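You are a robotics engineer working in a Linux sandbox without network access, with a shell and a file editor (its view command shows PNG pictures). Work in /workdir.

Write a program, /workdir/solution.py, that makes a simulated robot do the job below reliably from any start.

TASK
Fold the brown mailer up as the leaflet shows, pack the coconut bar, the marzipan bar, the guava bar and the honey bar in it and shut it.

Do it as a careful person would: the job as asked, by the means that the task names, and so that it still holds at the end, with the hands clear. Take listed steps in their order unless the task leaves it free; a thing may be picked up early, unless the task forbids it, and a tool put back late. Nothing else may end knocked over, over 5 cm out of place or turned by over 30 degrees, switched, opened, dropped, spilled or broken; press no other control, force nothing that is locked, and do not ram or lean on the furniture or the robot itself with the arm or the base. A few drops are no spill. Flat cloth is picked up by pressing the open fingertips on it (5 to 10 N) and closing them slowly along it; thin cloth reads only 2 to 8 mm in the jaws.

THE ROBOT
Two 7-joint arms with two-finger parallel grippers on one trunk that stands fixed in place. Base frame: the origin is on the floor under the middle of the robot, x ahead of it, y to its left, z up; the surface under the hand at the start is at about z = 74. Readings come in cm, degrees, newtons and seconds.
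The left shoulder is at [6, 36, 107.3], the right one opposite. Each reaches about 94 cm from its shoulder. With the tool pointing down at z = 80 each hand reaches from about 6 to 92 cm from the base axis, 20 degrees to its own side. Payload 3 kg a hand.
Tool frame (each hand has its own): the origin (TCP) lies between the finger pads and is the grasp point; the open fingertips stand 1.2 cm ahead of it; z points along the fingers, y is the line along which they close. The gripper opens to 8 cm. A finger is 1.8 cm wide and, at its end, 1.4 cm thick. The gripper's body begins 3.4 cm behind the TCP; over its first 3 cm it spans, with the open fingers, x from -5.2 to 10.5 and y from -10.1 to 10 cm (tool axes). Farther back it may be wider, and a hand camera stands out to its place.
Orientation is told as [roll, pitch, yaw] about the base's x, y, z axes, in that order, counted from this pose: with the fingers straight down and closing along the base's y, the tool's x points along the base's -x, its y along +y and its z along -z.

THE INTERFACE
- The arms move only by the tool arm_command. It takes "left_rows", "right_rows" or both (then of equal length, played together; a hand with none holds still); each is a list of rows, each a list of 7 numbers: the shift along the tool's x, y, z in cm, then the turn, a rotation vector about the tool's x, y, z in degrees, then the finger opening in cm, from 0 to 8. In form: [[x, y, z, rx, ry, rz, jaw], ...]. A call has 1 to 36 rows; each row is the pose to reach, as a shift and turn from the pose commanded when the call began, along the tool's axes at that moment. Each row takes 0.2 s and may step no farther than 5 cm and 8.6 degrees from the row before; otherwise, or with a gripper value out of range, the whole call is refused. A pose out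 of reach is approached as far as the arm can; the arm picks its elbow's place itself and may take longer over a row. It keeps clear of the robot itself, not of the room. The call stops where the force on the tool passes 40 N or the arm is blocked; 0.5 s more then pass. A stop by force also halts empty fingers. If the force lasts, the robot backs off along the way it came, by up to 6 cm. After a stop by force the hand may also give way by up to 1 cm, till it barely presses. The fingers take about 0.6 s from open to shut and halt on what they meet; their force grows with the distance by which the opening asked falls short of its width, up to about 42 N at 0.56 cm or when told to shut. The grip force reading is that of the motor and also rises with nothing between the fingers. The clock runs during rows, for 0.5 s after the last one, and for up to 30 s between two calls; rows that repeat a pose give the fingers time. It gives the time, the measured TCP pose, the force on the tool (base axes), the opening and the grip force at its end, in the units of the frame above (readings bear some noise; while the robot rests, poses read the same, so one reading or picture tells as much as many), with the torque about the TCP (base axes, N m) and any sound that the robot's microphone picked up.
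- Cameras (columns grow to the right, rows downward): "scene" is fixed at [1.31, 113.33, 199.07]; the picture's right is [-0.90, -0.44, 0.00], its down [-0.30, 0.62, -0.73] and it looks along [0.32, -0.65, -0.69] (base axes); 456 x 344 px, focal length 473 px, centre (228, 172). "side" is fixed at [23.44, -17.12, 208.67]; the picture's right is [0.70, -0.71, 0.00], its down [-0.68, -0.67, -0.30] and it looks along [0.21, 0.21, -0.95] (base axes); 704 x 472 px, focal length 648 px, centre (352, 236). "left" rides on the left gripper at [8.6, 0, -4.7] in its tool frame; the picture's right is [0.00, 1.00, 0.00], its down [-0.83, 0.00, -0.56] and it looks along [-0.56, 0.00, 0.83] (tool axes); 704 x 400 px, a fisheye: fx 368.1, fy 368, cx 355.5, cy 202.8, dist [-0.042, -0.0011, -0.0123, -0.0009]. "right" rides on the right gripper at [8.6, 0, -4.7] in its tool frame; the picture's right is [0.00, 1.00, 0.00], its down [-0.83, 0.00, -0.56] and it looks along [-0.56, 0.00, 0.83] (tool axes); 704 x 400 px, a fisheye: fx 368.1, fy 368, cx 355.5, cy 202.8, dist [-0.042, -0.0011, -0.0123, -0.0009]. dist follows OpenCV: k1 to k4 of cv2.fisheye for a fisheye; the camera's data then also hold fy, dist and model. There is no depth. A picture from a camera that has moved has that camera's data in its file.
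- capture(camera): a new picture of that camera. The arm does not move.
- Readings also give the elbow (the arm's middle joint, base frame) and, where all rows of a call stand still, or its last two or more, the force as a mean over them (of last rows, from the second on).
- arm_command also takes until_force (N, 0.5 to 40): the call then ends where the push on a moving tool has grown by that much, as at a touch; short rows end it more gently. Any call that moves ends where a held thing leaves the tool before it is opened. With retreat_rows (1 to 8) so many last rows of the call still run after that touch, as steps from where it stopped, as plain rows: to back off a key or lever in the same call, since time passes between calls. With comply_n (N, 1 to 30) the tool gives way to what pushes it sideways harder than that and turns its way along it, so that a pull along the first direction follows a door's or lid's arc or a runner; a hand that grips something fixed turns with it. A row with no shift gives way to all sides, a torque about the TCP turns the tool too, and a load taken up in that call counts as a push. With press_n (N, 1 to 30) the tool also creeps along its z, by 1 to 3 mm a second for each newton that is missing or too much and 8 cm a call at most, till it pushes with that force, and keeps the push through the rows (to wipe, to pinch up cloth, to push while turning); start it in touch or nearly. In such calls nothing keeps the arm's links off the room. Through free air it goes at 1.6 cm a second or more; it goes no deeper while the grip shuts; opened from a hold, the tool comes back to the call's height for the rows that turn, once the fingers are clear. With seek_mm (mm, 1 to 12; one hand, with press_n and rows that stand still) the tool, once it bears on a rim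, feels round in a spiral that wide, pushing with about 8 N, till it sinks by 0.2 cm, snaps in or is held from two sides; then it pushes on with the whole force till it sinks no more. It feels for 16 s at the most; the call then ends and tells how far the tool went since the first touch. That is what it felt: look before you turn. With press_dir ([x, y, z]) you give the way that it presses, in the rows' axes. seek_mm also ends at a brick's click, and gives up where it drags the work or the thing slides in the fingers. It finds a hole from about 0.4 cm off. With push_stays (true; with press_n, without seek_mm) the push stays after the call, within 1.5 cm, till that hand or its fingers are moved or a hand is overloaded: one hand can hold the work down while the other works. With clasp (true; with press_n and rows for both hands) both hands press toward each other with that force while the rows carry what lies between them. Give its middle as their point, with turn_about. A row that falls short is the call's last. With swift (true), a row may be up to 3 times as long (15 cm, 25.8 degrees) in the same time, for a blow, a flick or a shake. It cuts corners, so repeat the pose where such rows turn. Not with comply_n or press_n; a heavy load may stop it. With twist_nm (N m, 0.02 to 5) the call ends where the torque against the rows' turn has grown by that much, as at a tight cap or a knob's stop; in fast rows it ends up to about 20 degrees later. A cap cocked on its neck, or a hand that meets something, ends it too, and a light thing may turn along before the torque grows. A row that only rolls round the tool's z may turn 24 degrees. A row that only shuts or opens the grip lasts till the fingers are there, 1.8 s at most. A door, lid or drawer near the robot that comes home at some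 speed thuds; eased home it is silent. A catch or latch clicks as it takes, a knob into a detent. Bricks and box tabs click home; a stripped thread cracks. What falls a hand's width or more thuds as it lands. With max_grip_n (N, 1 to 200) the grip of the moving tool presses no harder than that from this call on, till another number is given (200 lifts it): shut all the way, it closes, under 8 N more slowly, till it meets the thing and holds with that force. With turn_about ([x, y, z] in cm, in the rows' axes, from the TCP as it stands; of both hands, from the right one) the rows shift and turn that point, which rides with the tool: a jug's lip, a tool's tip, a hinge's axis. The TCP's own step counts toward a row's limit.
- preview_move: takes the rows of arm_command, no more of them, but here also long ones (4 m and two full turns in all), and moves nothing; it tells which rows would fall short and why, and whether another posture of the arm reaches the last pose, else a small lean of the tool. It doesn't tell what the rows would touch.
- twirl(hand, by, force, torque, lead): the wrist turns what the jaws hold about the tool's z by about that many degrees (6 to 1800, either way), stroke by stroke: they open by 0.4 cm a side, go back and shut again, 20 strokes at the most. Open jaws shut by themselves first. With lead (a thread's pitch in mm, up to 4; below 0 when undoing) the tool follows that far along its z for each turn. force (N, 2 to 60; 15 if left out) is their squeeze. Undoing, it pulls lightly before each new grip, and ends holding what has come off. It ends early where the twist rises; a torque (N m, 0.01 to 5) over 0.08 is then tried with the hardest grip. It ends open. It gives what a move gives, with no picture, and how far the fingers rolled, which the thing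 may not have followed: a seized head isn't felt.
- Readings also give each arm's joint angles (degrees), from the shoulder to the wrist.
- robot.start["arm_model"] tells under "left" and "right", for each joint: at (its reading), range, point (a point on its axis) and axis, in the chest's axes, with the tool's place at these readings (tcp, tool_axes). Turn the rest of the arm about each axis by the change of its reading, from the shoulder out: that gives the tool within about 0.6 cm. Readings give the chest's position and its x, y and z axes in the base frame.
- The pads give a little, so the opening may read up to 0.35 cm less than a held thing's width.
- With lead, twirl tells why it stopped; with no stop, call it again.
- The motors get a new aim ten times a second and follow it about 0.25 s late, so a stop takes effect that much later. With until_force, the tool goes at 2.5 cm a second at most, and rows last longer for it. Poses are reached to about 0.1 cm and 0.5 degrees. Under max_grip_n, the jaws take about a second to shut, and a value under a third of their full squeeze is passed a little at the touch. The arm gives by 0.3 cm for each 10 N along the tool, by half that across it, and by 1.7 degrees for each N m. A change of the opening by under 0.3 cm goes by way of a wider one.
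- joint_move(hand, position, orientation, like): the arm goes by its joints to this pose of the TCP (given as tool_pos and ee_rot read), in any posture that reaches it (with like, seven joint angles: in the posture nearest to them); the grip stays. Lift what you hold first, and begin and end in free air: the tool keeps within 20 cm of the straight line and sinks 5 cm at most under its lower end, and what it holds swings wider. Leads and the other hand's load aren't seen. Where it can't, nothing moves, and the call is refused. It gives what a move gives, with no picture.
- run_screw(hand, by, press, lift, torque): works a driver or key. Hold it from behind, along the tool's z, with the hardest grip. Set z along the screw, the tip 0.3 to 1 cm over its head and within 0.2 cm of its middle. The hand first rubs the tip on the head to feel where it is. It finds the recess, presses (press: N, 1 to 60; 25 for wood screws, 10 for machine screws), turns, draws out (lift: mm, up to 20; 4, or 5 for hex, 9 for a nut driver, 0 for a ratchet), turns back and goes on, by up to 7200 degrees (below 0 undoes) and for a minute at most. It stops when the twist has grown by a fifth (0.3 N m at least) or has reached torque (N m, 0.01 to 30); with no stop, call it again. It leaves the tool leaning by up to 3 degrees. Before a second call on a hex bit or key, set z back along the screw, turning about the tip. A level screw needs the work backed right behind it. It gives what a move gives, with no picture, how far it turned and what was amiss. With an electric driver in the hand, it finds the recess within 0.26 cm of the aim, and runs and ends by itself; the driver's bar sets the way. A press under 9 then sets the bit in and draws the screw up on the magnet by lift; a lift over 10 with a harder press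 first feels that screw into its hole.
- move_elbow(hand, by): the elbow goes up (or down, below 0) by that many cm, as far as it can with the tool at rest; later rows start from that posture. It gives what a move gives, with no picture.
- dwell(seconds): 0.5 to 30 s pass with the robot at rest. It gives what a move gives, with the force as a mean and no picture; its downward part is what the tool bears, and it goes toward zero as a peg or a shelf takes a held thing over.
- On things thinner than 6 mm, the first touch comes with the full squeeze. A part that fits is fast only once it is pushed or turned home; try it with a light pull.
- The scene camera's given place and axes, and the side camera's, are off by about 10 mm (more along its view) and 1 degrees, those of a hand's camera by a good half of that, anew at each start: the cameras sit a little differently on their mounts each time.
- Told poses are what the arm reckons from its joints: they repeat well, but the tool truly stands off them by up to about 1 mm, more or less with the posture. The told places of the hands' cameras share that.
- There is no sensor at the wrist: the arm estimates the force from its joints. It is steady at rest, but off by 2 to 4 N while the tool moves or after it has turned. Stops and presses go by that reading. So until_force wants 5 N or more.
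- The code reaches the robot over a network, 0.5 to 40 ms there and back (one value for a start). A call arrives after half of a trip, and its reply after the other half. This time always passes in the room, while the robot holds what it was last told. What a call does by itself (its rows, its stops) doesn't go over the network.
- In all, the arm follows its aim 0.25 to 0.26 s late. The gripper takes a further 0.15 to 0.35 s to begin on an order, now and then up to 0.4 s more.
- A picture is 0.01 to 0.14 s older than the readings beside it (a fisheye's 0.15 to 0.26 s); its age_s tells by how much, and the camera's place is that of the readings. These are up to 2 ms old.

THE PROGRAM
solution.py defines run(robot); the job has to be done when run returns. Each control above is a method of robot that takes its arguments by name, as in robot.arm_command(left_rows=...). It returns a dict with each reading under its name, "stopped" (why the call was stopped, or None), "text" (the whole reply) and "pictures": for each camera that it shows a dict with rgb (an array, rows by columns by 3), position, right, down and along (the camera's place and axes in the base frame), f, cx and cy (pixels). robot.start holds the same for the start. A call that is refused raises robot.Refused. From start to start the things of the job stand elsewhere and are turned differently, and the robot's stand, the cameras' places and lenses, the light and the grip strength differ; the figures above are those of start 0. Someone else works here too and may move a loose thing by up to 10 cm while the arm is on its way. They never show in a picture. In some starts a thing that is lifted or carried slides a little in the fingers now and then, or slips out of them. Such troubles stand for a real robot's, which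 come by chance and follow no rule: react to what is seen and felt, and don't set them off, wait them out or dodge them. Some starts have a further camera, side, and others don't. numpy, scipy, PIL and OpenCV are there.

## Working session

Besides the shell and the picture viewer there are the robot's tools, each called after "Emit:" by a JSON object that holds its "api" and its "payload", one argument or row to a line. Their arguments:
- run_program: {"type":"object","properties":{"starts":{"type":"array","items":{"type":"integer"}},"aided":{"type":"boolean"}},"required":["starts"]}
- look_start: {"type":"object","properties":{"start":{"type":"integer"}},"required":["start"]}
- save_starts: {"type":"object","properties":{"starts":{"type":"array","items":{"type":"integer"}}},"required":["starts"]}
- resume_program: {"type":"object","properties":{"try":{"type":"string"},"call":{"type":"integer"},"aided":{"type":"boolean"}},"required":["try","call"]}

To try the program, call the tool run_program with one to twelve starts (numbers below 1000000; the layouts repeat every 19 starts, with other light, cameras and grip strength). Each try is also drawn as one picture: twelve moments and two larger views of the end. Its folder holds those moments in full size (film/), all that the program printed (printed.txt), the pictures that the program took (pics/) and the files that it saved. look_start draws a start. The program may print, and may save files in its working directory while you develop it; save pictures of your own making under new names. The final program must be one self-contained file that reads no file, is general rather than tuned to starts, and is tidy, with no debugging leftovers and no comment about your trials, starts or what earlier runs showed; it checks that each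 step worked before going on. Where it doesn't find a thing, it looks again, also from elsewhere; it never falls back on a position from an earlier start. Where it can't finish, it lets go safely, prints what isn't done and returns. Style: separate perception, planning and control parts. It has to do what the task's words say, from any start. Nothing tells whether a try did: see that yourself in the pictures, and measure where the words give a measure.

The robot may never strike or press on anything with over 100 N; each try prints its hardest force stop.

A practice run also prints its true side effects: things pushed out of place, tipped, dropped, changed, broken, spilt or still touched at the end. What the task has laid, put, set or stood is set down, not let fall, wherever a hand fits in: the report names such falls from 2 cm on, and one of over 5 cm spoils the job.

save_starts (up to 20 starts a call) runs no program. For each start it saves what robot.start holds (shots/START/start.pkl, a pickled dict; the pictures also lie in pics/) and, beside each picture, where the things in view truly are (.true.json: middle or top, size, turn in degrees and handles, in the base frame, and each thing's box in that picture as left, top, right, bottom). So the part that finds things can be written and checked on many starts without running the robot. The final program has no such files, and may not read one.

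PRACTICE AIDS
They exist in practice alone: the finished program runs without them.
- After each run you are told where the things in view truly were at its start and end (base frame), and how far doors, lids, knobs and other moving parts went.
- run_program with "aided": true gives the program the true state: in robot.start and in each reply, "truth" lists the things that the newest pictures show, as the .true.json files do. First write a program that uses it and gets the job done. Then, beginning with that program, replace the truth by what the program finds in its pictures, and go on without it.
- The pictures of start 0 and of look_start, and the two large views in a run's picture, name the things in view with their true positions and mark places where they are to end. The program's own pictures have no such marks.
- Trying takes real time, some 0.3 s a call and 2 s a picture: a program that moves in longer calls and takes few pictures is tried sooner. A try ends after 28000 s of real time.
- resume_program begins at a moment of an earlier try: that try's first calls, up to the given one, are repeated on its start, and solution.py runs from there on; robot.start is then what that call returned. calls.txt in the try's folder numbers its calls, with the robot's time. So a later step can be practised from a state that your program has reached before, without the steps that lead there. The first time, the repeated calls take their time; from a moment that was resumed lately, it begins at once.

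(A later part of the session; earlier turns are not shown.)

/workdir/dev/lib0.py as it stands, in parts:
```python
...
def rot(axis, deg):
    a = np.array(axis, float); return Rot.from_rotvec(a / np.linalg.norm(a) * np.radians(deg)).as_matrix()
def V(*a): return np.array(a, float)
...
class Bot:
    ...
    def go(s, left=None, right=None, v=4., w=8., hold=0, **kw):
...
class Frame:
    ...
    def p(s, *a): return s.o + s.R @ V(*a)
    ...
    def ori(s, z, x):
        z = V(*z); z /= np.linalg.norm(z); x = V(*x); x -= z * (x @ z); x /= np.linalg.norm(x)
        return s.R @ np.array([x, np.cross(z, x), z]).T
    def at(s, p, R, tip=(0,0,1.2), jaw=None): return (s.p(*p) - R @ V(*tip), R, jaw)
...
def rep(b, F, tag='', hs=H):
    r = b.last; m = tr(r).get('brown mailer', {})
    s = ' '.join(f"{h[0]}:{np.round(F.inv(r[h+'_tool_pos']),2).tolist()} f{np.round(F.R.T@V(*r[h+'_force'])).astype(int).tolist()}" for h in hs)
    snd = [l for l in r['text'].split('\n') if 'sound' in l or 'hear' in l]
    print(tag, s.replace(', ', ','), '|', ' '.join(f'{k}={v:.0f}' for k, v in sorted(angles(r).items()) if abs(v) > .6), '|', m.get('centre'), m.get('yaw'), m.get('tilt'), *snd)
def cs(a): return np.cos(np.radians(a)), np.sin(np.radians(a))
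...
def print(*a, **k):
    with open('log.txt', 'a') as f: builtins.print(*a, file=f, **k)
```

Emit:
{"api": "run_program", "payload": {
  "starts": [0,19,38],
  "aided": true
}}

```text
start 0: the program ran to its end; ended at 14 s after 12 calls; force stops 0; side effects: parcel is still touched; picture: runs/005_start0/film.png
truly, at the start (base frame, cm): brown mailer middle [46.9, 6.9, 74.1], turned -70.0 degrees; coconut bar middle [59.1, 29.3, 74.8], turned 174.0 degrees; brown mailer inside top [47.3, 7.1, 74.3], turned -70.0 degrees; marzipan bar middle [47.0, 33.0, 74.8], turned 114.0 degrees; guava bar middle [51.0, -27.0, 74.8], turned 122.0 degrees; honey bar middle [74.7, -16.6, 74.8], turned -131.0 degrees; brown mailer left back ear middle [49.8, 20.5, 74.1], turned to 0.0 degrees (shut 90.0, open 0.0); brown mailer left lid wing middle [57.5, 22.0, 74.1], turned to 0.0 degrees (shut 90.0, open 0.0); brown mailer left inner wall middle [40.7, 23.6, 74.1], turned to 0.0 degrees (shut 90.0, open 0.0); brown mailer left wall top middle [41.6, 21.1, 74.1], turned to 0.0 degrees (shut 90.0, open 0.0); brown mailer left outer wall middle [42.6, 18.5, 74.1], turned to -0.0 degrees (shut 90.0, open 0.0); brown mailer right inner wall middle [53.1, -9.7, 74.1], turned to 0.0 degrees (shut 90.0, open 0.0); brown mailer right wall top middle [52.2, -7.2, 74.1], turned to 0.0 degrees (shut 90.0, open 0.0); brown mailer left front ear middle [35.8, 15.3, 74.1], turned to -0.0 degrees (shut 90.0, open 0.0); brown mailer back wall middle [54.0, 9.6, 74.1], turned to -0.0 degrees (shut 90.0, open 0.0); brown mailer lid middle [61.0, 12.2, 74.1], turned to -0.0 degrees (shut 90.0, open 0.0)
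truly, at the end (base frame, cm): brown mailer middle [47.0, 6.9, 74.1], turned -70.0 degrees; coconut bar middle [59.1, 29.3, 74.8], turned 174.0 degrees; brown mailer inside top [47.4, 7.1, 74.3], turned -70.0 degrees; marzipan bar middle [47.0, 33.0, 74.8], turned 114.0 degrees; guava bar middle [51.0, -27.0, 74.8], turned 122.0 degrees; honey bar middle [74.7, -16.6, 74.8], turned -131.0 degrees; brown mailer front wall middle [39.9, 4.3, 74.2], turned to 1.3 degrees (shut 90.0, open 0.0); brown mailer back wall middle [54.2, 9.6, 74.1], turned to 0.0 degrees (shut 90.0, open 0.0); brown mailer right outer wall middle [51.3, -4.6, 74.1], turned to 0.0 degrees (shut 90.0, open 0.0); brown mailer right front ear middle [44.1, -6.6, 74.2], turned to 0.0 degrees (shut 90.0, open 0.0); brown mailer right back ear middle [58.1, -1.5, 74.2], turned to 0.0 degrees (shut 90.0, open 0.0); brown mailer right wall top middle [52.3, -7.2, 74.2], turned to -0.0 degrees (shut 90.0, open 0.0); brown mailer lid middle [61.1, 12.2, 74.2], turned to 0.0 degrees (shut 90.0, open 0.0); brown mailer right inner wall middle [53.2, -9.8, 74.2], turned to -0.0 degrees (shut 90.0, open 0.0); brown mailer right lid wing middle [64.9, 2.4, 74.2], turned to 0.0 degrees (shut 90.0, open 0.0); brown mailer left front ear middle [36.0, 15.3, 74.2], turned to -0.0 degrees (shut 90.0, open 0.0)
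truly, parts that move: brown mailer left back ear turns from 90 (shut) to 0 (open) degrees: 0 at the start, 0 to 0 on the way, 0 at the end; brown mailer left lid wing turns from 90 (shut) to 0 (open) degrees: 0 at the start, 0 to 0 on the way, 0 at the end; brown mailer left inner wall turns from 90 (shut) to 0 (open) degrees: 0 at the start, 0 to 0 on the way, 0 at the end; brown mailer left wall top turns from 90 (shut) to 0 (open) degrees: 0 at the start, 0 to 0 on the way, 0 at the end; brown mailer left outer wall turns from 90 (shut) to 0 (open) degrees: -0 at the start, -0 to -0 on the way, 0 at the end; brown mailer right inner wall turns from 90 (shut) to 0 (open) degrees: 0 at the start, 0 to 0 on the way, -0 at the end; brown mailer right wall top turns from 90 (shut) to 0 (open) degrees: 0 at the start, 0 to 0 on the way, -0 at the end; brown mailer left front ear turns from 90 (shut) to 0 (open) degrees: -0 at the start, -0 to -0 on the way, -0 at the end

start 19: the program ran to its end; ended at 15 s after 12 calls; force stops 0; side effects: parcel is still touched; picture: runs/005_start19/film.png
truly, at the start (base frame, cm): brown mailer middle [46.9, 6.9, 74.1], turned -70.0 degrees; coconut bar middle [59.1, 29.3, 74.8], turned 174.0 degrees; brown mailer inside top [47.3, 7.1, 74.3], turned -70.0 degrees; marzipan bar middle [47.0, 33.0, 74.8], turned 114.0 degrees; guava bar middle [51.0, -27.0, 74.8], turned 122.0 degrees; honey bar middle [74.7, -16.6, 74.8], turned -131.0 degrees; brown mailer left lid wing middle [57.5, 22.0, 74.1], turned to 0.0 degrees (shut 90.0, open 0.0); brown mailer left back ear middle [49.8, 20.5, 74.1], turned to 0.0 degrees (shut 90.0, open 0.0); brown mailer left inner wall middle [40.7, 23.6, 74.1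], turned to 0.0 degrees (shut 90.0, open 0.0); brown mailer left wall top middle [41.6, 21.1, 74.1], turned to 0.0 degrees (shut 90.0, open 0.0); brown mailer left outer wall middle [42.6, 18.5, 74.1], turned to -0.0 degrees (shut 90.0, open 0.0); brown mailer lid middle [61.0, 12.2, 74.1], turned to -0.0 degrees (shut 90.0, open 0.0); brown mailer tuck flap middle [67.6, 14.6, 74.1], turned to -0.0 degrees (shut 90.0, open 0.0); brown mailer right inner wall middle [53.1, -9.7, 74.1], turned to 0.0 degrees (shut 90.0, open 0.0); brown mailer back wall middle [54.0, 9.6, 74.1], turned to -0.0 degrees (shut 90.0, open 0.0); brown mailer right wall top middle [52.2, -7.2, 74.1], turned to 0.0 degrees (shut 90.0, open 0.0)
truly, at the end (base frame, cm): brown mailer middle [47.0, 6.9, 74.1], turned -70.0 degrees; coconut bar middle [59.1, 29.3, 74.8], turned 174.0 degrees; brown mailer inside top [47.4, 7.1, 74.3], turned -70.0 degrees; marzipan bar middle [47.0, 33.0, 74.8], turned 114.0 degrees; guava bar middle [51.0, -27.0, 74.8], turned 122.0 degrees; honey bar middle [74.7, -16.6, 74.8], turned -131.0 degrees; brown mailer front wall middle [39.9, 4.3, 74.2], turned to 1.0 degrees (shut 90.0, open 0.0); brown mailer back wall middle [54.2, 9.6, 74.1], turned to 0.0 degrees (shut 90.0, open 0.0); brown mailer right outer wall middle [51.3, -4.6, 74.1], turned to 0.0 degrees (shut 90.0, open 0.0); brown mailer right front ear middle [44.1, -6.6, 74.2], turned to 0.0 degrees (shut 90.0, open 0.0); brown mailer right back ear middle [58.1, -1.4, 74.2], turned to 0.0 degrees (shut 90.0, open 0.0); brown mailer right wall top middle [52.3, -7.2, 74.2], turned to -0.0 degrees (shut 90.0, open 0.0); brown mailer lid middle [61.1, 12.2, 74.2], turned to -0.0 degrees (shut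 90.0, open 0.0); brown mailer right inner wall middle [53.2, -9.7, 74.2], turned to -0.0 degrees (shut 90.0, open 0.0); brown mailer right lid wing middle [64.9, 2.4, 74.2], turned to -0.0 degrees (shut 90.0, open 0.0); brown mailer left front ear middle [35.9, 15.3, 74.2], turned to -0.0 degrees (shut 90.0, open 0.0)
truly, parts that move: brown mailer left lid wing turns from 90 (shut) to 0 (open) degrees: 0 at the start, 0 to 0 on the way, 0 at the end; brown mailer left back ear turns from 90 (shut) to 0 (open) degrees: 0 at the start, 0 to 0 on the way, 0 at the end; brown mailer left inner wall turns from 90 (shut) to 0 (open) degrees: 0 at the start, 0 to 0 on the way, 0 at the end; brown mailer left wall top turns from 90 (shut) to 0 (open) degrees: 0 at the start, 0 to 0 on the way, 0 at the end; brown mailer left outer wall turns from 90 (shut) to 0 (open) degrees: -0 at the start, -0 to -0 on the way, 0 at the end; brown mailer lid turns from 90 (shut) to 0 (open) degrees: -0 at the start, -0 to -0 on the way, -0 at the end; brown mailer tuck flap turns from 90 (shut) to 0 (open) degrees: -0 at the start, -0 to -0 on the way, -0 at the end; brown mailer right inner wall turns from 90 (shut) to 0 (open) degrees: 0 at the start, 0 to 0 on the way, -0 at the end

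start 38: the program ran to its end; ended at 15 s after 12 calls; force stops 0; side effects: parcel is still touched; picture: runs/005_start38/film.png
truly, at the start (base frame, cm): brown mailer middle [46.9, 7.0, 74.1], turned -70.0 degrees; coconut bar middle [59.1, 29.3, 74.8], turned 174.0 degrees; brown mailer inside top [47.3, 7.1, 74.3], turned -70.0 degrees; marzipan bar middle [47.0, 33.0, 74.8], turned 114.0 degrees; guava bar middle [51.0, -26.9, 74.8], turned 122.0 degrees; honey bar middle [74.7, -16.6, 74.8], turned -131.0 degrees; brown mailer left lid wing middle [57.5, 22.0, 74.1], turned to 0.0 degrees (shut 90.0, open 0.0); brown mailer right inner wall middle [53.1, -9.7, 74.1], turned to 0.0 degrees (shut 90.0, open 0.0); brown mailer left back ear middle [49.8, 20.5, 74.1], turned to 0.0 degrees (shut 90.0, open 0.0); brown mailer right wall top middle [52.2, -7.2, 74.1], turned to 0.0 degrees (shut 90.0, open 0.0); brown mailer left inner wall middle [40.7, 23.6, 74.1], turned to 0.0 degrees (shut 90.0, open 0.0); brown mailer right outer wall middle [51.2, -4.6, 74.1], turned to -0.0 degrees (shut 90.0, open 0.0); brown mailer right back ear middle [58.0, -1.4, 74.1], turned to 0.0 degrees (shut 90.0, open 0.0); brown mailer left wall top middle [41.6, 21.1, 74.1], turned to 0.0 degrees (shut 90.0, open 0.0); brown mailer left outer wall middle [42.6, 18.5, 74.1], turned to -0.0 degrees (shut 90.0, open 0.0); brown mailer right lid wing middle [64.8, 2.5, 74.1], turned to 0.0 degrees (shut 90.0, open 0.0)
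truly, at the end (base frame, cm): brown mailer middle [47.0, 6.9, 74.1], turned -70.0 degrees; coconut bar middle [59.1, 29.3, 74.8], turned 174.0 degrees; brown mailer inside top [47.4, 7.1, 74.3], turned -70.0 degrees; marzipan bar middle [47.0, 33.0, 74.8], turned 114.0 degrees; guava bar middle [51.0, -26.9, 74.8], turned 122.0 degrees; honey bar middle [74.7, -16.6, 74.8], turned -131.0 degrees; brown mailer front wall middle [39.9, 4.3, 74.2], turned to 1.0 degrees (shut 90.0, open 0.0); brown mailer back wall middle [54.1, 9.6, 74.1], turned to 0.0 degrees (shut 90.0, open 0.0); brown mailer right outer wall middle [51.3, -4.6, 74.1], turned to 0.0 degrees (shut 90.0, open 0.0); brown mailer right front ear middle [44.1, -6.6, 74.2], turned to 0.0 degrees (shut 90.0, open 0.0); brown mailer right back ear middle [58.1, -1.4, 74.1], turned to 0.0 degrees (shut 90.0, open 0.0); brown mailer right wall top middle [52.3, -7.2, 74.2], turned to -0.0 degrees (shut 90.0, open 0.0); brown mailer lid middle [61.1, 12.2, 74.2], turned to -0.0 degrees (shut 90.0, open 0.0); brown mailer right inner wall middle [53.2, -9.7, 74.2], turned to -0.0 degrees (shut 90.0, open 0.0); brown mailer right lid wing middle [64.8, 2.4, 74.2], turned to 0.0 degrees (shut 90.0, open 0.0); brown mailer left front ear middle [35.9, 15.3, 74.2], turned to -0.0 degrees (shut 90.0, open 0.0)
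truly, parts that move: brown mailer left lid wing turns from 90 (shut) to 0 (open) degrees: 0 at the start, 0 to 0 on the way, 0 at the end; brown mailer right inner wall turns from 90 (shut) to 0 (open) degrees: 0 at the start, 0 to 0 on the way, -0 at the end; brown mailer left back ear turns from 90 (shut) to 0 (open) degrees: 0 at the start, 0 to 0 on the way, 0 at the end; brown mailer right wall top turns from 90 (shut) to 0 (open) degrees: 0 at the start, 0 to 0 on the way, -0 at the end; brown mailer left inner wall turns from 90 (shut) to 0 (open) degrees: 0 at the start, 0 to 0 on the way, 0 at the end; brown mailer right outer wall turns from 90 (shut) to 0 (open) degrees: -0 at the start, -0 to -0 on the way, 0 at the end; brown mailer right back ear turns from 90 (shut) to 0 (open) degrees: 0 at the start, 0 to 0 on the way, 0 at the end; brown mailer left wall top turns from 90 (shut) to 0 (open) degrees: 0 at the start, 0 to 0 on the way, 0 at the end
```

```bash
cd /workdir; ls runs/*; cat runs/00[5-9]*/log.txt | grep -v -e ^chest -e elbow -e moment -e finger_f
```

```text
runs/002_start0:
calls.txt
film
film.png
pics
printed.txt
solution.py

runs/003_start0:
calls.txt
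film
film.png
pics
printed.txt
solution.py

runs/004_start0:
calls.txt
film
film.png
pics
printed.txt
solution.py

runs/005_start0:
calls.txt
film
film.png
log.txt
pics
printed.txt
solution.py

runs/005_start19:
calls.txt
film
film.png
log.txt
pics
printed.txt
solution.py

runs/005_start38:
calls.txt
film
film.png
log.txt
pics
printed.txt
solution.py
/workdir/runs/005_start0 1797985573.0702288 {'name': 'brown mailer', 'centre': [46.9, 6.9, 74.1], 'size': [19.6, 10.3, 0.3], 'yaw': -70.0, 'tilt': 0, 'foot_top_z': [74.0, 74.3]}
0 l:[3.2,2.06,1.78] f[-4,-4,16] |  | [46.9, 6.9, 74.1] -70.0 0
clock: 6.4
left_tool_pos: [49.95, 4.63, 75.78]
left_ee_rot: [0.2, 39.9, 20.4]
left_force: [-4.2, 2.2, 16.6]
left_gripper_width: 0.0
left_joint angles: [14.4, 44.5, 13.7, 104.4, 20.9, 62.5, 32.3]
right_tool_pos: [37.39, 0.01, 75.28]
right_ee_rot: [-0.1, 0.1, 20.2]
right_force: [-0.7, -0.8, 2.5]
right_gripper_width: 0.0
right_joint angles: [36.4, 28.5, 9.4, 138.1, -18.2, 14.6, 42.1]
right joints allow a turn about the tool's z of: [140.0, -280.0]
0 l:[3.22,2.08,1.78] f[-4,-3,17] r:[3.19,-10.85,1.25] f[1,-5,2] |  | [46.9, 6.9, 74.1] -70.0 0
3 l:[3.23,2.14,1.77] f[-3,-2,16] r:[3.17,-10.82,1.37] f[2,-4,-2] | F=1 | [47.0, 6.9, 74.1] -70.0 0
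6 l:[3.24,2.17,1.77] f[-3,-1,16] r:[3.18,-10.77,1.68] f[2,-3,0] | F=2 | [47.0, 6.9, 74.1] -70.0 0
10 l:[3.24,2.17,1.77] f[-3,-2,16] r:[3.19,-10.61,2.1] f[1,0,0] | F=1 | [47.0, 6.9, 74.1] -70.0 0
20 l:[3.24,2.17,1.77] f[-3,-1,16] r:[3.18,-10.37,2.84] f[2,-2,1] | F=1 | [47.0, 6.9, 74.1] -70.0 0
30 l:[3.25,2.17,1.77] f[-3,-1,16] r:[3.21,-10.05,3.59] f[2,-1,1] | F=1 | [47.0, 6.9, 74.1] -70.0 0
45 l:[3.26,2.18,1.77] f[-3,-1,16] r:[3.14,-9.35,4.49] f[1,-1,0] | F=1 | [47.0, 6.9, 74.1] -70.0 0
back l:[3.26,2.18,1.77] f[-2,-1,15] r:[3.23,-11.44,1.7] f[-1,1,0] | F=1 | [47.0, 6.9, 74.1] -70.0 0
1797985600.8037384
/workdir/runs/005_start19 1797985571.859623 {'name': 'brown mailer', 'centre': [46.9, 6.9, 74.1], 'size': [19.6, 10.3, 0.3], 'yaw': -70.0, 'tilt': 0, 'foot_top_z': [74.0, 74.3]}
0 l:[3.2,2.12,1.73] f[-4,-2,16] |  | [46.9, 6.9, 74.1] -70.0 0
clock: 6.6
left_tool_pos: [50.0, 4.66, 75.73]
left_ee_rot: [0.2, 39.8, 20.4]
left_force: [-3.8, 3.7, 16.1]
left_gripper_width: 0.0
left_joint angles: [15.3, 44.4, 12.8, 104.2, 21.5, 62.7, 31.9]
right_tool_pos: [37.34, 0.02, 75.22]
right_ee_rot: [-0.1, -0.1, 20.3]
right_force: [-1.2, -0.3, -0.4]
right_gripper_width: 0.0
right_joint angles: [35.9, 28.6, 9.8, 138.1, -19.5, 14.5, 43.1]
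right joints allow a turn about the tool's z of: [140.0, -280.0]
0 l:[3.23,2.16,1.73] f[-3,-3,16] r:[3.18,-10.9,1.21] f[0,-5,1] |  | [47.0, 6.9, 74.1] -70.0 0
3 l:[3.23,2.19,1.74] f[-3,0,15] r:[3.21,-10.83,1.38] f[1,-7,-1] | F=2 | [47.0, 6.9, 74.1] -70.0 0
6 l:[3.23,2.21,1.74] f[-3,0,14] r:[3.18,-10.85,1.56] f[1,-6,-2] | F=3 | [47.0, 6.9, 74.1] -70.0 0
10 l:[3.23,2.22,1.74] f[-3,0,14] r:[3.15,-10.59,2.08] f[0,-1,-2] | F=1 | [47.0, 6.9, 74.1] -70.0 0
20 l:[3.23,2.22,1.74] f[-3,0,14] r:[3.16,-10.42,2.8] f[0,-1,-3] | F=1 | [47.0, 6.9, 74.1] -70.0 0
30 l:[3.24,2.21,1.74] f[-3,1,14] r:[3.22,-10.03,3.51] f[-1,0,-1] | F=1 | [47.0, 6.9, 74.1] -70.0 0
45 l:[3.24,2.21,1.74] f[-3,1,14] r:[3.19,-9.37,4.5] f[-1,-1,-1] | F=1 | [47.0, 6.9, 74.1] -70.0 0
back l:[3.24,2.21,1.74] f[-3,1,15] r:[3.19,-11.43,1.71] f[0,1,0] | F=1 | [47.0, 6.9, 74.1] -70.0 0
1797985598.3772538
/workdir/runs/005_start38 1797985574.5269995 {'name': 'brown mailer', 'centre': [46.9, 7.0, 74.1], 'size': [19.6, 10.3, 0.3], 'yaw': -70.0, 'tilt': 0, 'foot_top_z': [74.0, 74.3]}
0 l:[3.24,2.05,1.76] f[-2,2,16] |  | [46.9, 6.9, 74.1] -70.0 0
clock: 6.8
left_tool_pos: [49.95, 4.6, 75.76]
left_ee_rot: [0.3, 39.8, 20.3]
left_force: [1.0, 2.4, 15.9]
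left_gripper_width: 0.0
left_joint angles: [14.4, 44.6, 13.9, 104.3, 20.6, 62.5, 32.5]
right_tool_pos: [37.36, 0.02, 75.26]
right_ee_rot: [0.2, 0.1, 20.4]
right_force: [-0.5, 1.2, -1.8]
right_gripper_width: 0.0
right_joint angles: [37.5, 28.4, 8.6, 138.4, -16.0, 14.1, 40.1]
right joints allow a turn about the tool's z of: [140.0, -280.0]
0 l:[3.26,2.08,1.76] f[-1,2,15] r:[3.21,-10.86,1.25] f[-2,-3,-1] |  | [46.9, 6.9, 74.1] -70.0 0
3 l:[3.28,2.09,1.76] f[-1,3,15] r:[3.24,-10.82,1.43] f[0,-3,-2] | F=1 | [47.0, 6.9, 74.1] -70.0 0
6 l:[3.28,2.09,1.76] f[-1,3,15] r:[3.24,-10.74,1.72] f[-2,-2,-2] | F=1 | [47.0, 6.9, 74.1] -70.0 0
10 l:[3.28,2.1,1.76] f[-1,3,15] r:[3.19,-10.64,2.06] f[0,1,-2] | F=1 | [47.0, 6.9, 74.1] -70.0 0
20 l:[3.28,2.1,1.76] f[-1,3,15] r:[3.19,-10.4,2.86] f[-2,1,-2] | F=1 | [47.0, 6.9, 74.1] -70.0 0
30 l:[3.29,2.1,1.76] f[-1,3,15] r:[3.21,-10.05,3.55] f[-2,0,-1] | F=1 | [47.0, 6.9, 74.1] -70.0 0
45 l:[3.29,2.1,1.76] f[-1,3,15] r:[3.19,-9.35,4.56] f[0,-1,-3] | F=1 | [47.0, 6.9, 74.1] -70.0 0
back l:[3.29,2.1,1.76] f[-1,3,14] r:[3.24,-11.38,1.7] f[-1,0,0] | F=1 | [47.0, 6.9, 74.1] -70.0 0
1797985600.9913602
```

```bash
cd /workdir && cat >> dev/lib0.py <<'EOF'
def variant():
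    return int(os.getcwd().split('start')[-1].split('_')[0]) // 19
EOF
cat > dev/e5.py <<'EOF'
def run(robot):
    b = Bot(robot); F = Frame(46.9, 6.93, -69.7); k=variant()
    RL = F.ori((0,-.64,-.77),(0,-1,0)); T=(-.9,0,1.2)
    if k<2:
        RR = F.ori((0,0,-1),(0,-1,0)); TR=T; j=0; yh=2
        if k==1: RR = F.ori((0,0,-1),(1,0,0)); TR=(0,1,1.2); j=2; RR=rot(F.R[:,0],8)@RR; yh=3.5
        b.go(left=[F.at((3.2,yh,10),RL,T,0),F.at((3.2,yh,1),RL,T,0)], right=[F.at((25,-14,15),RR,TR,j),F.at((25,-14,15),RR,TR,j)])
        b.go(left=F.at((3.2,yh,-.9),RL,T,0),v=.5); rep(b,F,0,['left'])
        z0=.03 if k==0 else .2
        r=b.go(right=[F.at((3.2,-11,5),RR,TR),F.at((3.2,-10.6,.5),RR,TR),F.at((3.2,-10.4,z0),RR,TR)]); robot.capture(camera='right')
        b.go(right=F.at((3.2,-9.55,z0),RR,TR),v=.3); rep(b,F,0)
        for a in (3,6,10,15,20,30,45):
            c,s=cs(a)
            b.go(right=F.at((3.2,-4.7-4.85*c,z0+4.85*s),RR,TR),v=.4); rep(b,F,a)
        b.go(right=F.at((3.2,-10.5,.5),RR,TR),v=1); rep(b,F,'back')
    else:
        R1 = F.ori((0,0,-1),(1,0,0)); RR=rot(F.R[:,0],1.3)@R1; TI=(0,-2.9,1.2)
        b.go(left=[(V(45,40,105),)]*2,right=[F.at((3.2,-4.6,10),RR,TI,5.8),F.at((3.2,-4.6,1),RR,TI,5.8)]); robot.capture(camera='right')
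        b.go(right=F.at((3.2,-4.6,-.4),RR,TI,5.8),v=.5); rep(b,F,0,['right'])
        r=b.go(right=(None,None,0),hold=3,max_grip_n=12); rep(b,F,0,['right']); print(r['right_gripper_width'],r['right_finger_force'],r['right_moment'])
        p0=b.cmd['right'][0]; pv=F.p(3.2,-3.5,-.4)
        for a in (3,6,10,15,20,28):
            Q=rot(F.R[:,0],-a)
            r=b.go(right=(pv+Q@(p0-pv),Q@RR),w=3); rep(b,F,a,['right']); print(r['right_gripper_width'],r['right_finger_force'],r['right_moment'])
        robot.capture(camera='right')
        r=b.go(right=(b.cmd['right'][0]+V(0,0,1),None,8),hold=3); rep(b,F,'open',['right'])
    robot.capture(camera='right')
EOF
cat dev/lib0.py dev/e5.py > solution.py
```

```text
(no output)
```

Emit:
{"api": "run_program", "payload": {
  "starts": [0,19,38],
  "aided": true
}}

```text
start 0: the program ran to its end; ended at 16 s after 14 calls; force stops 0; side effects: parcel is still touched; picture: runs/006_start0/film.png
truly, at the start (base frame, cm): brown mailer middle [46.9, 6.9, 74.1], turned -70.0 degrees; coconut bar middle [59.1, 29.3, 74.8], turned 174.0 degrees; brown mailer inside top [47.3, 7.1, 74.3], turned -70.0 degrees; marzipan bar middle [47.0, 33.0, 74.8], turned 114.0 degrees; guava bar middle [51.0, -27.0, 74.8], turned 122.0 degrees; honey bar middle [74.7, -16.6, 74.8], turned -131.0 degrees; brown mailer left back ear middle [49.8, 20.5, 74.1], turned to 0.0 degrees (shut 90.0, open 0.0); brown mailer left lid wing middle [57.5, 22.0, 74.1], turned to 0.0 degrees (shut 90.0, open 0.0); brown mailer left inner wall middle [40.7, 23.6, 74.1], turned to 0.0 degrees (shut 90.0, open 0.0); brown mailer left wall top middle [41.6, 21.1, 74.1], turned to 0.0 degrees (shut 90.0, open 0.0); brown mailer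 left outer wall middle [42.6, 18.5, 74.1], turned to -0.0 degrees (shut 90.0, open 0.0); brown mailer right inner wall middle [53.1, -9.7, 74.1], turned to 0.0 degrees (shut 90.0, open 0.0); brown mailer right wall top middle [52.2, -7.2, 74.1], turned to 0.0 degrees (shut 90.0, open 0.0); brown mailer left front ear middle [35.8, 15.3, 74.1], turned to -0.0 degrees (shut 90.0, open 0.0); brown mailer back wall middle [54.0, 9.6, 74.1], turned to -0.0 degrees (shut 90.0, open 0.0); brown mailer lid middle [61.0, 12.2, 74.1], turned to -0.0 degrees (shut 90.0, open 0.0)
truly, at the end (base frame, cm): brown mailer middle [47.1, 6.9, 74.1], turned -70.0 degrees; coconut bar middle [59.1, 29.3, 74.8], turned 174.0 degrees; brown mailer inside top [47.5, 7.1, 74.3], turned -70.0 degrees; marzipan bar middle [47.0, 33.0, 74.8], turned 114.0 degrees; guava bar middle [51.0, -27.0, 74.8], turned 122.0 degrees; honey bar middle [74.7, -16.6, 74.8], turned -131.0 degrees; brown mailer front wall middle [40.0, 4.3, 74.1], turned to 0.0 degrees (shut 90.0, open 0.0); brown mailer back wall middle [54.3, 9.6, 74.1], turned to 0.0 degrees (shut 90.0, open 0.0); brown mailer right outer wall middle [51.4, -4.6, 74.1], turned to 0.0 degrees (shut 90.0, open 0.0); brown mailer right front ear middle [44.2, -6.6, 74.2], turned to 0.0 degrees (shut 90.0, open 0.0); brown mailer right back ear middle [58.2, -1.5, 74.2], turned to 0.0 degrees (shut 90.0, open 0.0); brown mailer right wall top middle [52.4, -7.2, 74.2], turned to -0.0 degrees (shut 90.0, open 0.0); brown mailer lid middle [61.2, 12.2, 74.2], turned to -0.0 degrees (shut 90.0, open 0.0); brown mailer right inner wall middle [53.3, -9.7, 74.2], turned to -0.0 degrees (shut 90.0, open 0.0); brown mailer right lid wing middle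 [65.0, 2.4, 74.2], turned to -0.0 degrees (shut 90.0, open 0.0); brown mailer left front ear middle [36.1, 15.3, 74.2], turned to 0.0 degrees (shut 90.0, open 0.0)
truly, parts that move: brown mailer left back ear turns from 90 (shut) to 0 (open) degrees: 0 at the start, 0 to 0 on the way, 0 at the end; brown mailer left lid wing turns from 90 (shut) to 0 (open) degrees: 0 at the start, 0 to 0 on the way, 0 at the end; brown mailer left inner wall turns from 90 (shut) to 0 (open) degrees: 0 at the start, 0 to 0 on the way, 0 at the end; brown mailer left wall top turns from 90 (shut) to 0 (open) degrees: 0 at the start, 0 to 0 on the way, 0 at the end; brown mailer left outer wall turns from 90 (shut) to 0 (open) degrees: -0 at the start, -0 to -0 on the way, 0 at the end; brown mailer right inner wall turns from 90 (shut) to 0 (open) degrees: 0 at the start, 0 to 0 on the way, -0 at the end; brown mailer right wall top turns from 90 (shut) to 0 (open) degrees: 0 at the start, 0 to 0 on the way, -0 at the end; brown mailer left front ear turns from 90 (shut) to 0 (open) degrees: -0 at the start, -0 to -0 on the way, 0 at the end

start 19: the program ran to its end; ended at 17 s after 14 calls; force stops 0; side effects: parcel is still touched; picture: runs/006_start19/film.png
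truly, at the start (base frame, cm): brown mailer middle [46.9, 6.9, 74.1], turned -70.0 degrees; coconut bar middle [59.1, 29.3, 74.8], turned 174.0 degrees; brown mailer inside top [47.3, 7.1, 74.3], turned -70.0 degrees; marzipan bar middle [47.0, 33.0, 74.8], turned 114.0 degrees; guava bar middle [51.0, -27.0, 74.8], turned 122.0 degrees; honey bar middle [74.7, -16.6, 74.8], turned -131.0 degrees; brown mailer left lid wing middle [57.5, 22.0, 74.1], turned to 0.0 degrees (shut 90.0, open 0.0); brown mailer left back ear middle [49.8, 20.5, 74.1], turned to 0.0 degrees (shut 90.0, open 0.0); brown mailer left inner wall middle [40.7, 23.6, 74.1], turned to 0.0 degrees (shut 90.0, open 0.0); brown mailer left wall top middle [41.6, 21.1, 74.1], turned to 0.0 degrees (shut 90.0, open 0.0); brown mailer left outer wall middle [42.6, 18.5, 74.1], turned to -0.0 degrees (shut 90.0, open 0.0); brown mailer lid middle [61.0, 12.2, 74.1], turned to -0.0 degrees (shut 90.0, open 0.0); brown mailer tuck flap middle [67.6, 14.6, 74.1], turned to -0.0 degrees (shut 90.0, open 0.0); brown mailer right inner wall middle [53.1, -9.7, 74.1], turned to 0.0 degrees (shut 90.0, open 0.0); brown mailer back wall middle [54.0, 9.6, 74.1], turned to -0.0 degrees (shut 90.0, open 0.0); brown mailer right wall top middle [52.2, -7.2, 74.1], turned to 0.0 degrees (shut 90.0, open 0.0)
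truly, at the end (base frame, cm): brown mailer middle [47.7, 7.0, 74.1], turned -69.0 degrees; coconut bar middle [59.1, 29.3, 74.8], turned 174.0 degrees; brown mailer inside top [48.0, 7.2, 74.3], turned -69.0 degrees; marzipan bar middle [47.0, 33.0, 74.8], turned 114.0 degrees; guava bar middle [51.0, -27.0, 74.8], turned 122.0 degrees; honey bar middle [74.7, -16.6, 74.8], turned -131.0 degrees; brown mailer front wall middle [40.6, 4.3, 74.2], turned to 0.2 degrees (shut 90.0, open 0.0); brown mailer back wall middle [54.8, 9.8, 74.1], turned to 0.0 degrees (shut 90.0, open 0.0); brown mailer right back ear middle [58.8, -1.2, 74.2], turned to 0.1 degrees (shut 90.0, open 0.0); brown mailer right front ear middle [44.9, -6.6, 74.2], turned to 0.0 degrees (shut 90.0, open 0.0); brown mailer right outer wall middle [52.1, -4.4, 74.2], turned to 0.1 degrees (shut 90.0, open 0.0); brown mailer lid middle [61.7, 12.4, 74.2], turned to -0.0 degrees (shut 90.0, open 0.0); brown mailer right wall top middle [53.1, -7.0, 74.2], turned to -0.0 degrees (shut 90.0, open 0.0); brown mailer right lid wing middle [65.6, 2.7, 74.2], turned to 0.0 degrees (shut 90.0, open 0.0); brown mailer left front ear middle [36.5, 15.3, 74.2], turned to 0.0 degrees (shut 90.0, open 0.0); brown mailer right inner wall middle [54.0, -9.6, 74.2], turned to -0.0 degrees (shut 90.0, open 0.0)
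truly, parts that move: brown mailer left lid wing turns from 90 (shut) to 0 (open) degrees: 0 at the start, 0 to 0 on the way, 0 at the end; brown mailer left back ear turns from 90 (shut) to 0 (open) degrees: 0 at the start, 0 to 0 on the way, 0 at the end; brown mailer left inner wall turns from 90 (shut) to 0 (open) degrees: 0 at the start, 0 to 0 on the way, 0 at the end; brown mailer left wall top turns from 90 (shut) to 0 (open) degrees: 0 at the start, 0 to 0 on the way, 0 at the end; brown mailer left outer wall turns from 90 (shut) to 0 (open) degrees: -0 at the start, -0 to -0 on the way, -0 at the end; brown mailer lid turns from 90 (shut) to 0 (open) degrees: -0 at the start, -0.1 to -0 on the way, -0 at the end; brown mailer tuck flap turns from 90 (shut) to 0 (open) degrees: -0 at the start, -0 to -0 on the way, -0 at the end; brown mailer right inner wall turns from 90 (shut) to 0 (open) degrees: 0 at the start, 0 to 0 on the way, -0 at the end

start 38: the program ran to its end; ended at 21 s after 13 calls; force stops 0; side effects: parcel is still touched; picture: runs/006_start38/film.png
truly, at the start (base frame, cm): brown mailer middle [46.9, 7.0, 74.1], turned -70.0 degrees; coconut bar middle [59.1, 29.3, 74.8], turned 174.0 degrees; brown mailer inside top [47.3, 7.1, 74.3], turned -70.0 degrees; marzipan bar middle [47.0, 33.0, 74.8], turned 114.0 degrees; guava bar middle [51.0, -26.9, 74.8], turned 122.0 degrees; honey bar middle [74.7, -16.6, 74.8], turned -131.0 degrees; brown mailer left lid wing middle [57.5, 22.0, 74.1], turned to 0.0 degrees (shut 90.0, open 0.0); brown mailer right inner wall middle [53.1, -9.7, 74.1], turned to 0.0 degrees (shut 90.0, open 0.0); brown mailer left back ear middle [49.8, 20.5, 74.1], turned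 to 0.0 degrees (shut 90.0, open 0.0); brown mailer right wall top middle [52.2, -7.2, 74.1], turned to 0.0 degrees (shut 90.0, open 0.0); brown mailer left inner wall middle [40.7, 23.6, 74.1], turned to 0.0 degrees (shut 90.0, open 0.0); brown mailer right outer wall middle [51.2, -4.6, 74.1], turned to -0.0 degrees (shut 90.0, open 0.0); brown mailer right back ear middle [58.0, -1.4, 74.1], turned to 0.0 degrees (shut 90.0, open 0.0); brown mailer left wall top middle [41.6, 21.1, 74.1], turned to 0.0 degrees (shut 90.0, open 0.0); brown mailer left outer wall middle [42.6, 18.5, 74.1], turned to -0.0 degrees (shut 90.0, open 0.0); brown mailer right lid wing middle [64.8, 2.5, 74.1], turned to 0.0 degrees (shut 90.0, open 0.0)
truly, at the end (base frame, cm): brown mailer middle [46.3, 6.8, 74.1], turned -70.0 degrees; coconut bar middle [59.1, 29.3, 74.8], turned 174.0 degrees; brown mailer inside top [46.7, 7.0, 74.3], turned -70.0 degrees; marzipan bar middle [47.0, 33.0, 74.8], turned 114.0 degrees; guava bar middle [51.0, -26.9, 74.8], turned 122.0 degrees; honey bar middle [74.7, -16.6, 74.8], turned -131.0 degrees; brown mailer front wall middle [39.2, 4.2, 74.2], turned to 0.3 degrees (shut 90.0, open 0.0); brown mailer right front ear middle [43.4, -6.8, 74.2], turned to 0.1 degrees (shut 90.0, open 0.0); brown mailer right outer wall middle [50.6, -4.7, 74.2], turned to 0.1 degrees (shut 90.0, open 0.0); brown mailer right wall top middle [51.6, -7.3, 74.2], turned to -0.0 degrees (shut 90.0, open 0.0); brown mailer back wall middle [53.5, 9.5, 74.2], turned to 0.0 degrees (shut 90.0, open 0.0); brown mailer left front ear middle [35.3, 15.2, 74.2], turned to 0.0 degrees (shut 90.0, open 0.0); brown mailer right inner wall middle [52.5, -9.8, 74.2], turned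 to -0.0 degrees (shut 90.0, open 0.0); brown mailer right back ear middle [57.4, -1.5, 74.2], turned to 0.1 degrees (shut 90.0, open 0.0); brown mailer left outer wall middle [42.1, 18.4, 74.2], turned to 0.1 degrees (shut 90.0, open 0.0); brown mailer left wall top middle [41.1, 21.0, 74.2], turned to -0.0 degrees (shut 90.0, open 0.0)
truly, parts that move: brown mailer left lid wing turns from 90 (shut) to 0 (open) degrees: 0 at the start, 0 to 0 on the way, 0 at the end; brown mailer right inner wall turns from 90 (shut) to 0 (open) degrees: 0 at the start, 0 to 0 on the way, -0 at the end; brown mailer left back ear turns from 90 (shut) to 0 (open) degrees: 0 at the start, 0 to 0 on the way, 0 at the end; brown mailer right wall top turns from 90 (shut) to 0 (open) degrees: 0 at the start, 0 to 0 on the way, -0 at the end; brown mailer left inner wall turns from 90 (shut) to 0 (open) degrees: 0 at the start, 0 to 0 on the way, 0 at the end; brown mailer right outer wall turns from 90 (shut) to 0 (open) degrees: -0 at the start, -0 to 0.1 on the way, 0.1 at the end; brown mailer right back ear turns from 90 (shut) to 0 (open) degrees: 0 at the start, 0 to 0.1 on the way, 0.1 at the end; brown mailer left wall top turns from 90 (shut) to 0 (open) degrees: 0 at the start, 0 to 0 on the way, -0 at the end
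```

```bash
cd /workdir; tail -n 50 runs/006*/log.txt
```

```text
==> runs/006_start0/log.txt <==
0 l:[3.26,2.06,1.76] f[-8,-7,31] |  | [46.9, 6.9, 74.1] -70.0 0
0 l:[3.27,2.11,1.76] f[-6,-6,33] r:[3.19,-10.84,1.23] f[3,-9,3] |  | [47.0, 6.9, 74.1] -70.0 0
3 l:[3.28,2.19,1.74] f[-6,-4,30] r:[3.22,-10.75,1.33] f[2,-9,0] | F=1 | [47.0, 6.9, 74.1] -70.0 0
6 l:[3.29,2.21,1.74] f[-6,-3,29] r:[3.18,-10.73,1.58] f[2,-9,-2] | F=4 | [47.1, 6.9, 74.1] -70.0 0
10 l:[3.29,2.22,1.74] f[-5,-3,30] r:[3.2,-10.68,1.9] f[3,-8,-2] | F=7 | [47.1, 6.9, 74.1] -70.0 0
15 l:[3.31,2.26,1.75] f[-4,-2,29] r:[3.2,-10.6,2.28] f[3,-9,-2] | F=10 | [47.1, 6.9, 74.1] -70.0 0
20 l:[3.31,2.26,1.75] f[-4,-2,29] r:[3.19,-10.18,2.9] f[2,0,1] |  | [47.1, 6.9, 74.1] -70.0 0
30 l:[3.31,2.27,1.75] f[-4,-2,29] r:[3.17,-9.78,3.62] f[1,-1,0] |  | [47.1, 6.9, 74.1] -70.0 0
45 l:[3.32,2.27,1.75] f[-4,-2,29] r:[3.18,-9.04,4.68] f[-1,-1,-2] |  | [47.1, 6.9, 74.1] -70.0 0
back l:[3.32,2.27,1.75] f[-4,-3,29] r:[3.25,-11.39,1.74] f[1,0,3] |  | [47.1, 6.9, 74.1] -70.0 0

==> runs/006_start19/log.txt <==
0 l:[3.22,3.58,1.71] f[-11,-7,31] |  | [47.0, 6.9, 74.1] -70.0 0
0 l:[3.29,3.65,1.72] f[-6,-4,30] r:[3.13,-8.98,1.55] f[1,-8,-2] |  | [47.1, 6.9, 74.1] -70.0 0
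3 l:[3.31,3.69,1.72] f[-7,-4,30] r:[3.17,-8.79,1.74] f[0,-2,-6] |  | [47.1, 6.9, 74.1] -70.0 0
6 l:[3.31,3.7,1.72] f[-7,-4,30] r:[3.19,-8.81,1.95] f[1,-2,-7] |  | [47.1, 6.9, 74.1] -70.0 0
10 l:[3.31,3.73,1.73] f[-5,0,28] r:[3.2,-8.78,2.22] f[1,-3,-9] |  | [47.1, 6.9, 74.1] -70.0 0
15 l:[3.3,3.75,1.73] f[-6,0,28] r:[3.21,-8.79,2.54] f[0,-5,-11] |  | [47.1, 6.9, 74.1] -70.0 0
20 l:[3.32,3.78,1.73] f[-5,-1,29] r:[3.23,-8.76,2.8] f[-1,-7,-12] |  | [47.1, 6.9, 74.1] -70.0 0
30 l:[3.36,4.04,1.71] f[-2,7,26] r:[3.25,-8.58,3.46] f[-1,-11,-14] |  | [47.4, 6.9, 74.1] -69.0 0
45 l:[3.29,4.49,1.73] f[0,15,22] r:[3.23,-8.1,4.11] f[0,-17,-19] |  | [47.7, 7.0, 74.1] -69.0 0
back l:[3.29,4.4,1.71] f[-2,10,26] r:[3.17,-9.69,1.86] f[0,1,-3] |  | [47.7, 7.0, 74.1] -69.0 0

==> runs/006_start38/log.txt <==
0 r:[3.17,-7.49,1.39] f[-2,-3,12] |  | [46.9, 7.0, 74.1] -70.0 0
0 r:[3.14,-7.36,1.37] f[0,-3,11] |  | [46.9, 7.0, 74.1] -70.0 0
5.3 10.3 [-0.13, -0.52, 0.33]
3 r:[3.13,-7.34,1.53] f[-3,0,10] | F=3 | [46.9, 7.0, 74.1] -70.0 0
5.26 9.8 [-0.15, -0.52, 0.36]
6 r:[3.11,-7.29,1.68] f[-1,0,7] | F=6 | [46.9, 7.0, 74.1] -70.0 0
5.24 10.0 [-0.09, -0.52, 0.13]
10 r:[3.11,-7.12,1.92] f[-1,0,4] | F=11 | [46.9, 7.0, 74.1] -70.0 0
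5.21 10.5 [-0.13, -0.57, 0.31]
15 r:[3.19,-6.86,2.13] f[-2,2,3] |  | [46.4, 6.8, 74.2] -70.0 0
3.22 0.1 [-0.03, -0.25, 0.16]
20 r:[3.21,-6.86,2.08] f[-1,2,0] |  | [45.9, 6.6, 74.2] -70.0 0
1.23 0.0 [-0.3, 0.19, 0.28]
28 r:[3.21,-6.52,2.54] f[-4,-1,-4] |  | [45.8, 6.6, 74.2] -70.0 0
0.0 21.1 [-0.1, -0.02, 0.43]
open r:[3.19,-6.44,3.69] f[-4,-2,3] |  | [46.3, 6.8, 74.1] -70.0 0
```

```bash
cd /workdir && cat > dev/e6.py <<'EOF'
def run(robot):
    b = Bot(robot); F = Frame(46.9, 6.93, -69.7); k=variant()
    T=(-.9,0,1.2)
    if k==0:
        RL = F.ori((0,-.64,-.77),(0,-1,0)); RR = F.ori((0,0,-1),(0,-1,0))
        b.go(left=[F.at((1,2,10),RL,T,0),F.at((1,2,1),RL,T,0)], right=[F.at((25,-14,15),RR,T,0)]*2)
        b.go(left=F.at((1,2,-.8),RL,T,0),v=.5)
        r=b.go(right=[F.at((2.8,-11,5),RR,T),F.at((2.8,-10.6,.5),RR,T),F.at((2.8,-10.4,-.05),RR,T)]); robot.capture(camera='right')
        b.go(right=F.at((2.8,-9.0,-.05),RR,T),v=.3); rep(b,F,0)
        def arc(a,r,x=2.8,R=RR,y0=-5.15): return F.at((x,y0-r*cs(a)[0],r*cs(a)[1]),R,T)
        b.go(right=[arc(10,3.85),arc(20,3.85),arc(30,3.85)],v=.4); rep(b,F,30)
        R2=F.ori((0,.4,-.9),(0,-1,0))
        b.go(right=arc(0,5.5),v=1,hold=1); rep(b,F,'back')
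        lo=10
        for a in (45,60,90,120,150):
            R=RR if a<70 else R2
            b.go(right=[arc(x,4.2,6,R) for x in range(lo,a+1,10)]+[arc(a,4.2,6,R)],hold=2); rep(b,F,a)
            lo=max(5,a-90)
            b.go(right=[arc(x,4.2,6,R) for x in range(a,lo-1,-15)],hold=2); rep(b,F,'back')
        b.last=robot.dwell(seconds=5); rep(b,F,'dw')
    elif k==1:
        RL = F.ori((.64,0,-.77),(0,-1,0)); RL=F.ori((.4,0,-.9),(-1,0,0)); TL=(.9,0,1.2); RR = F.ori((0,0,-1),(1,0,0))
        b.go(left=[F.at((2,2.5,10),RL,TL,0),F.at((2,2.5,1),RL,TL,0)], right=[F.at((25,0,15),RR,T,0)]*2)
        b.go(left=F.at((2,2.5,-.6),RL,TL,0),v=.5)
        r=b.go(right=[F.at((21,2.8,5),RR,T),F.at((21,2.8,.5),RR,T),F.at((20.6,2.8,-.05),RR,T)]); robot.capture(camera='right')
        b.go(right=F.at((19.7,2.8,-.05),RR,T),v=.3); rep(b,F,0)
        def arc(a,r,R=RR): return F.at((9.85+r*cs(a)[0],2.8,r*cs(a)[1]),R,T)
        b.go(right=[arc(5,9.8),arc(10,9.7)],v=.4); rep(b,F,10)
        b.go(right=[arc(15,9.5)],v=.4); rep(b,F,15)
        b.go(right=[arc(20,9)],v=.4); rep(b,F,20)
        b.go(right=[arc(20,8)],v=.4); rep(b,F,20)
        R2=F.ori((-.4,0,-.9),(1,0,0))
        b.go(right=[arc(25,4.2,R2)],v=1); rep(b,F,25)
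        robot.capture(camera='left')
        lo=25
        for a in (45,60,90,110):
            b.go(right=[arc(x,4.2,R2) for x in range(lo,a+1,10)]+[arc(a,4.2,R2)],hold=2); rep(b,F,a)
            b.go(right=[arc(12,10,R2)],hold=2); rep(b,F,'back')
    else:
        RL=F.ori((.4,0,-.9),(-1,0,0)); TL=(.9,0,1.2); RR = F.ori((0,0,-1),(1,0,0))
        b.go(left=[F.at((2,-7,10),RL,TL,0),F.at((2,-7,1),RL,TL,0)], right=[F.at((25,-7,15),RR,T,0)]*2)
        b.go(left=F.at((2,-7,-.4),RL,TL,0),v=.5)
        r=b.go(right=[F.at((15,-7.2,5),RR,T),F.at((15,-7.2,.5),RR,T),F.at((14.8,-7.2,-.05),RR,T)]); robot.capture(camera='right')
        b.go(right=F.at((13.9,-7.2,-.05),RR,T),v=.3); rep(b,F,0)
        def arc(a,r,R=RR): return F.at((9.5+r*cs(a)[0],-7.2,r*cs(a)[1]),R,T)
        b.go(right=[arc(10,4.3),arc(20,4.2),arc(30,4.1)],v=.4); rep(b,F,30)
        R2=F.ori((-.4,0,-.9),(1,0,0))
        b.go(right=arc(0,5.5),v=1,hold=1); rep(b,F,'back')
        lo=10
        for a in (45,60,90,120):
            R=RR if a<70 else R2
            b.go(right=[arc(x,4.,R) for x in range(lo,a+1,10)]+[arc(a,4.,R)],hold=2); rep(b,F,a)
            lo=max(5,a-90)
            b.go(right=[arc(x,4.,R) for x in range(a,lo-1,-15)],hold=2); rep(b,F,'back')
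    robot.capture(camera='right')
EOF
cat dev/lib0.py dev/e6.py > solution.py; ldconfig -p | grep -i -e mesa -e libEGL -e libGL; python3 -c "import mujoco; print(mujoco.__version__)"; which gcc cc g++
```

```text
3.10.0bash: ldconfig: command not found
which: no gcc in (/usr/local/sbin:/usr/local/bin:/usr/sbin:/usr/bin:/sbin:/bin)
which: no cc in (/usr/local/sbin:/usr/local/bin:/usr/sbin:/usr/bin:/sbin:/bin)
which: no g++ in (/usr/local/sbin:/usr/local/bin:/usr/sbin:/usr/bin:/sbin:/bin)
```

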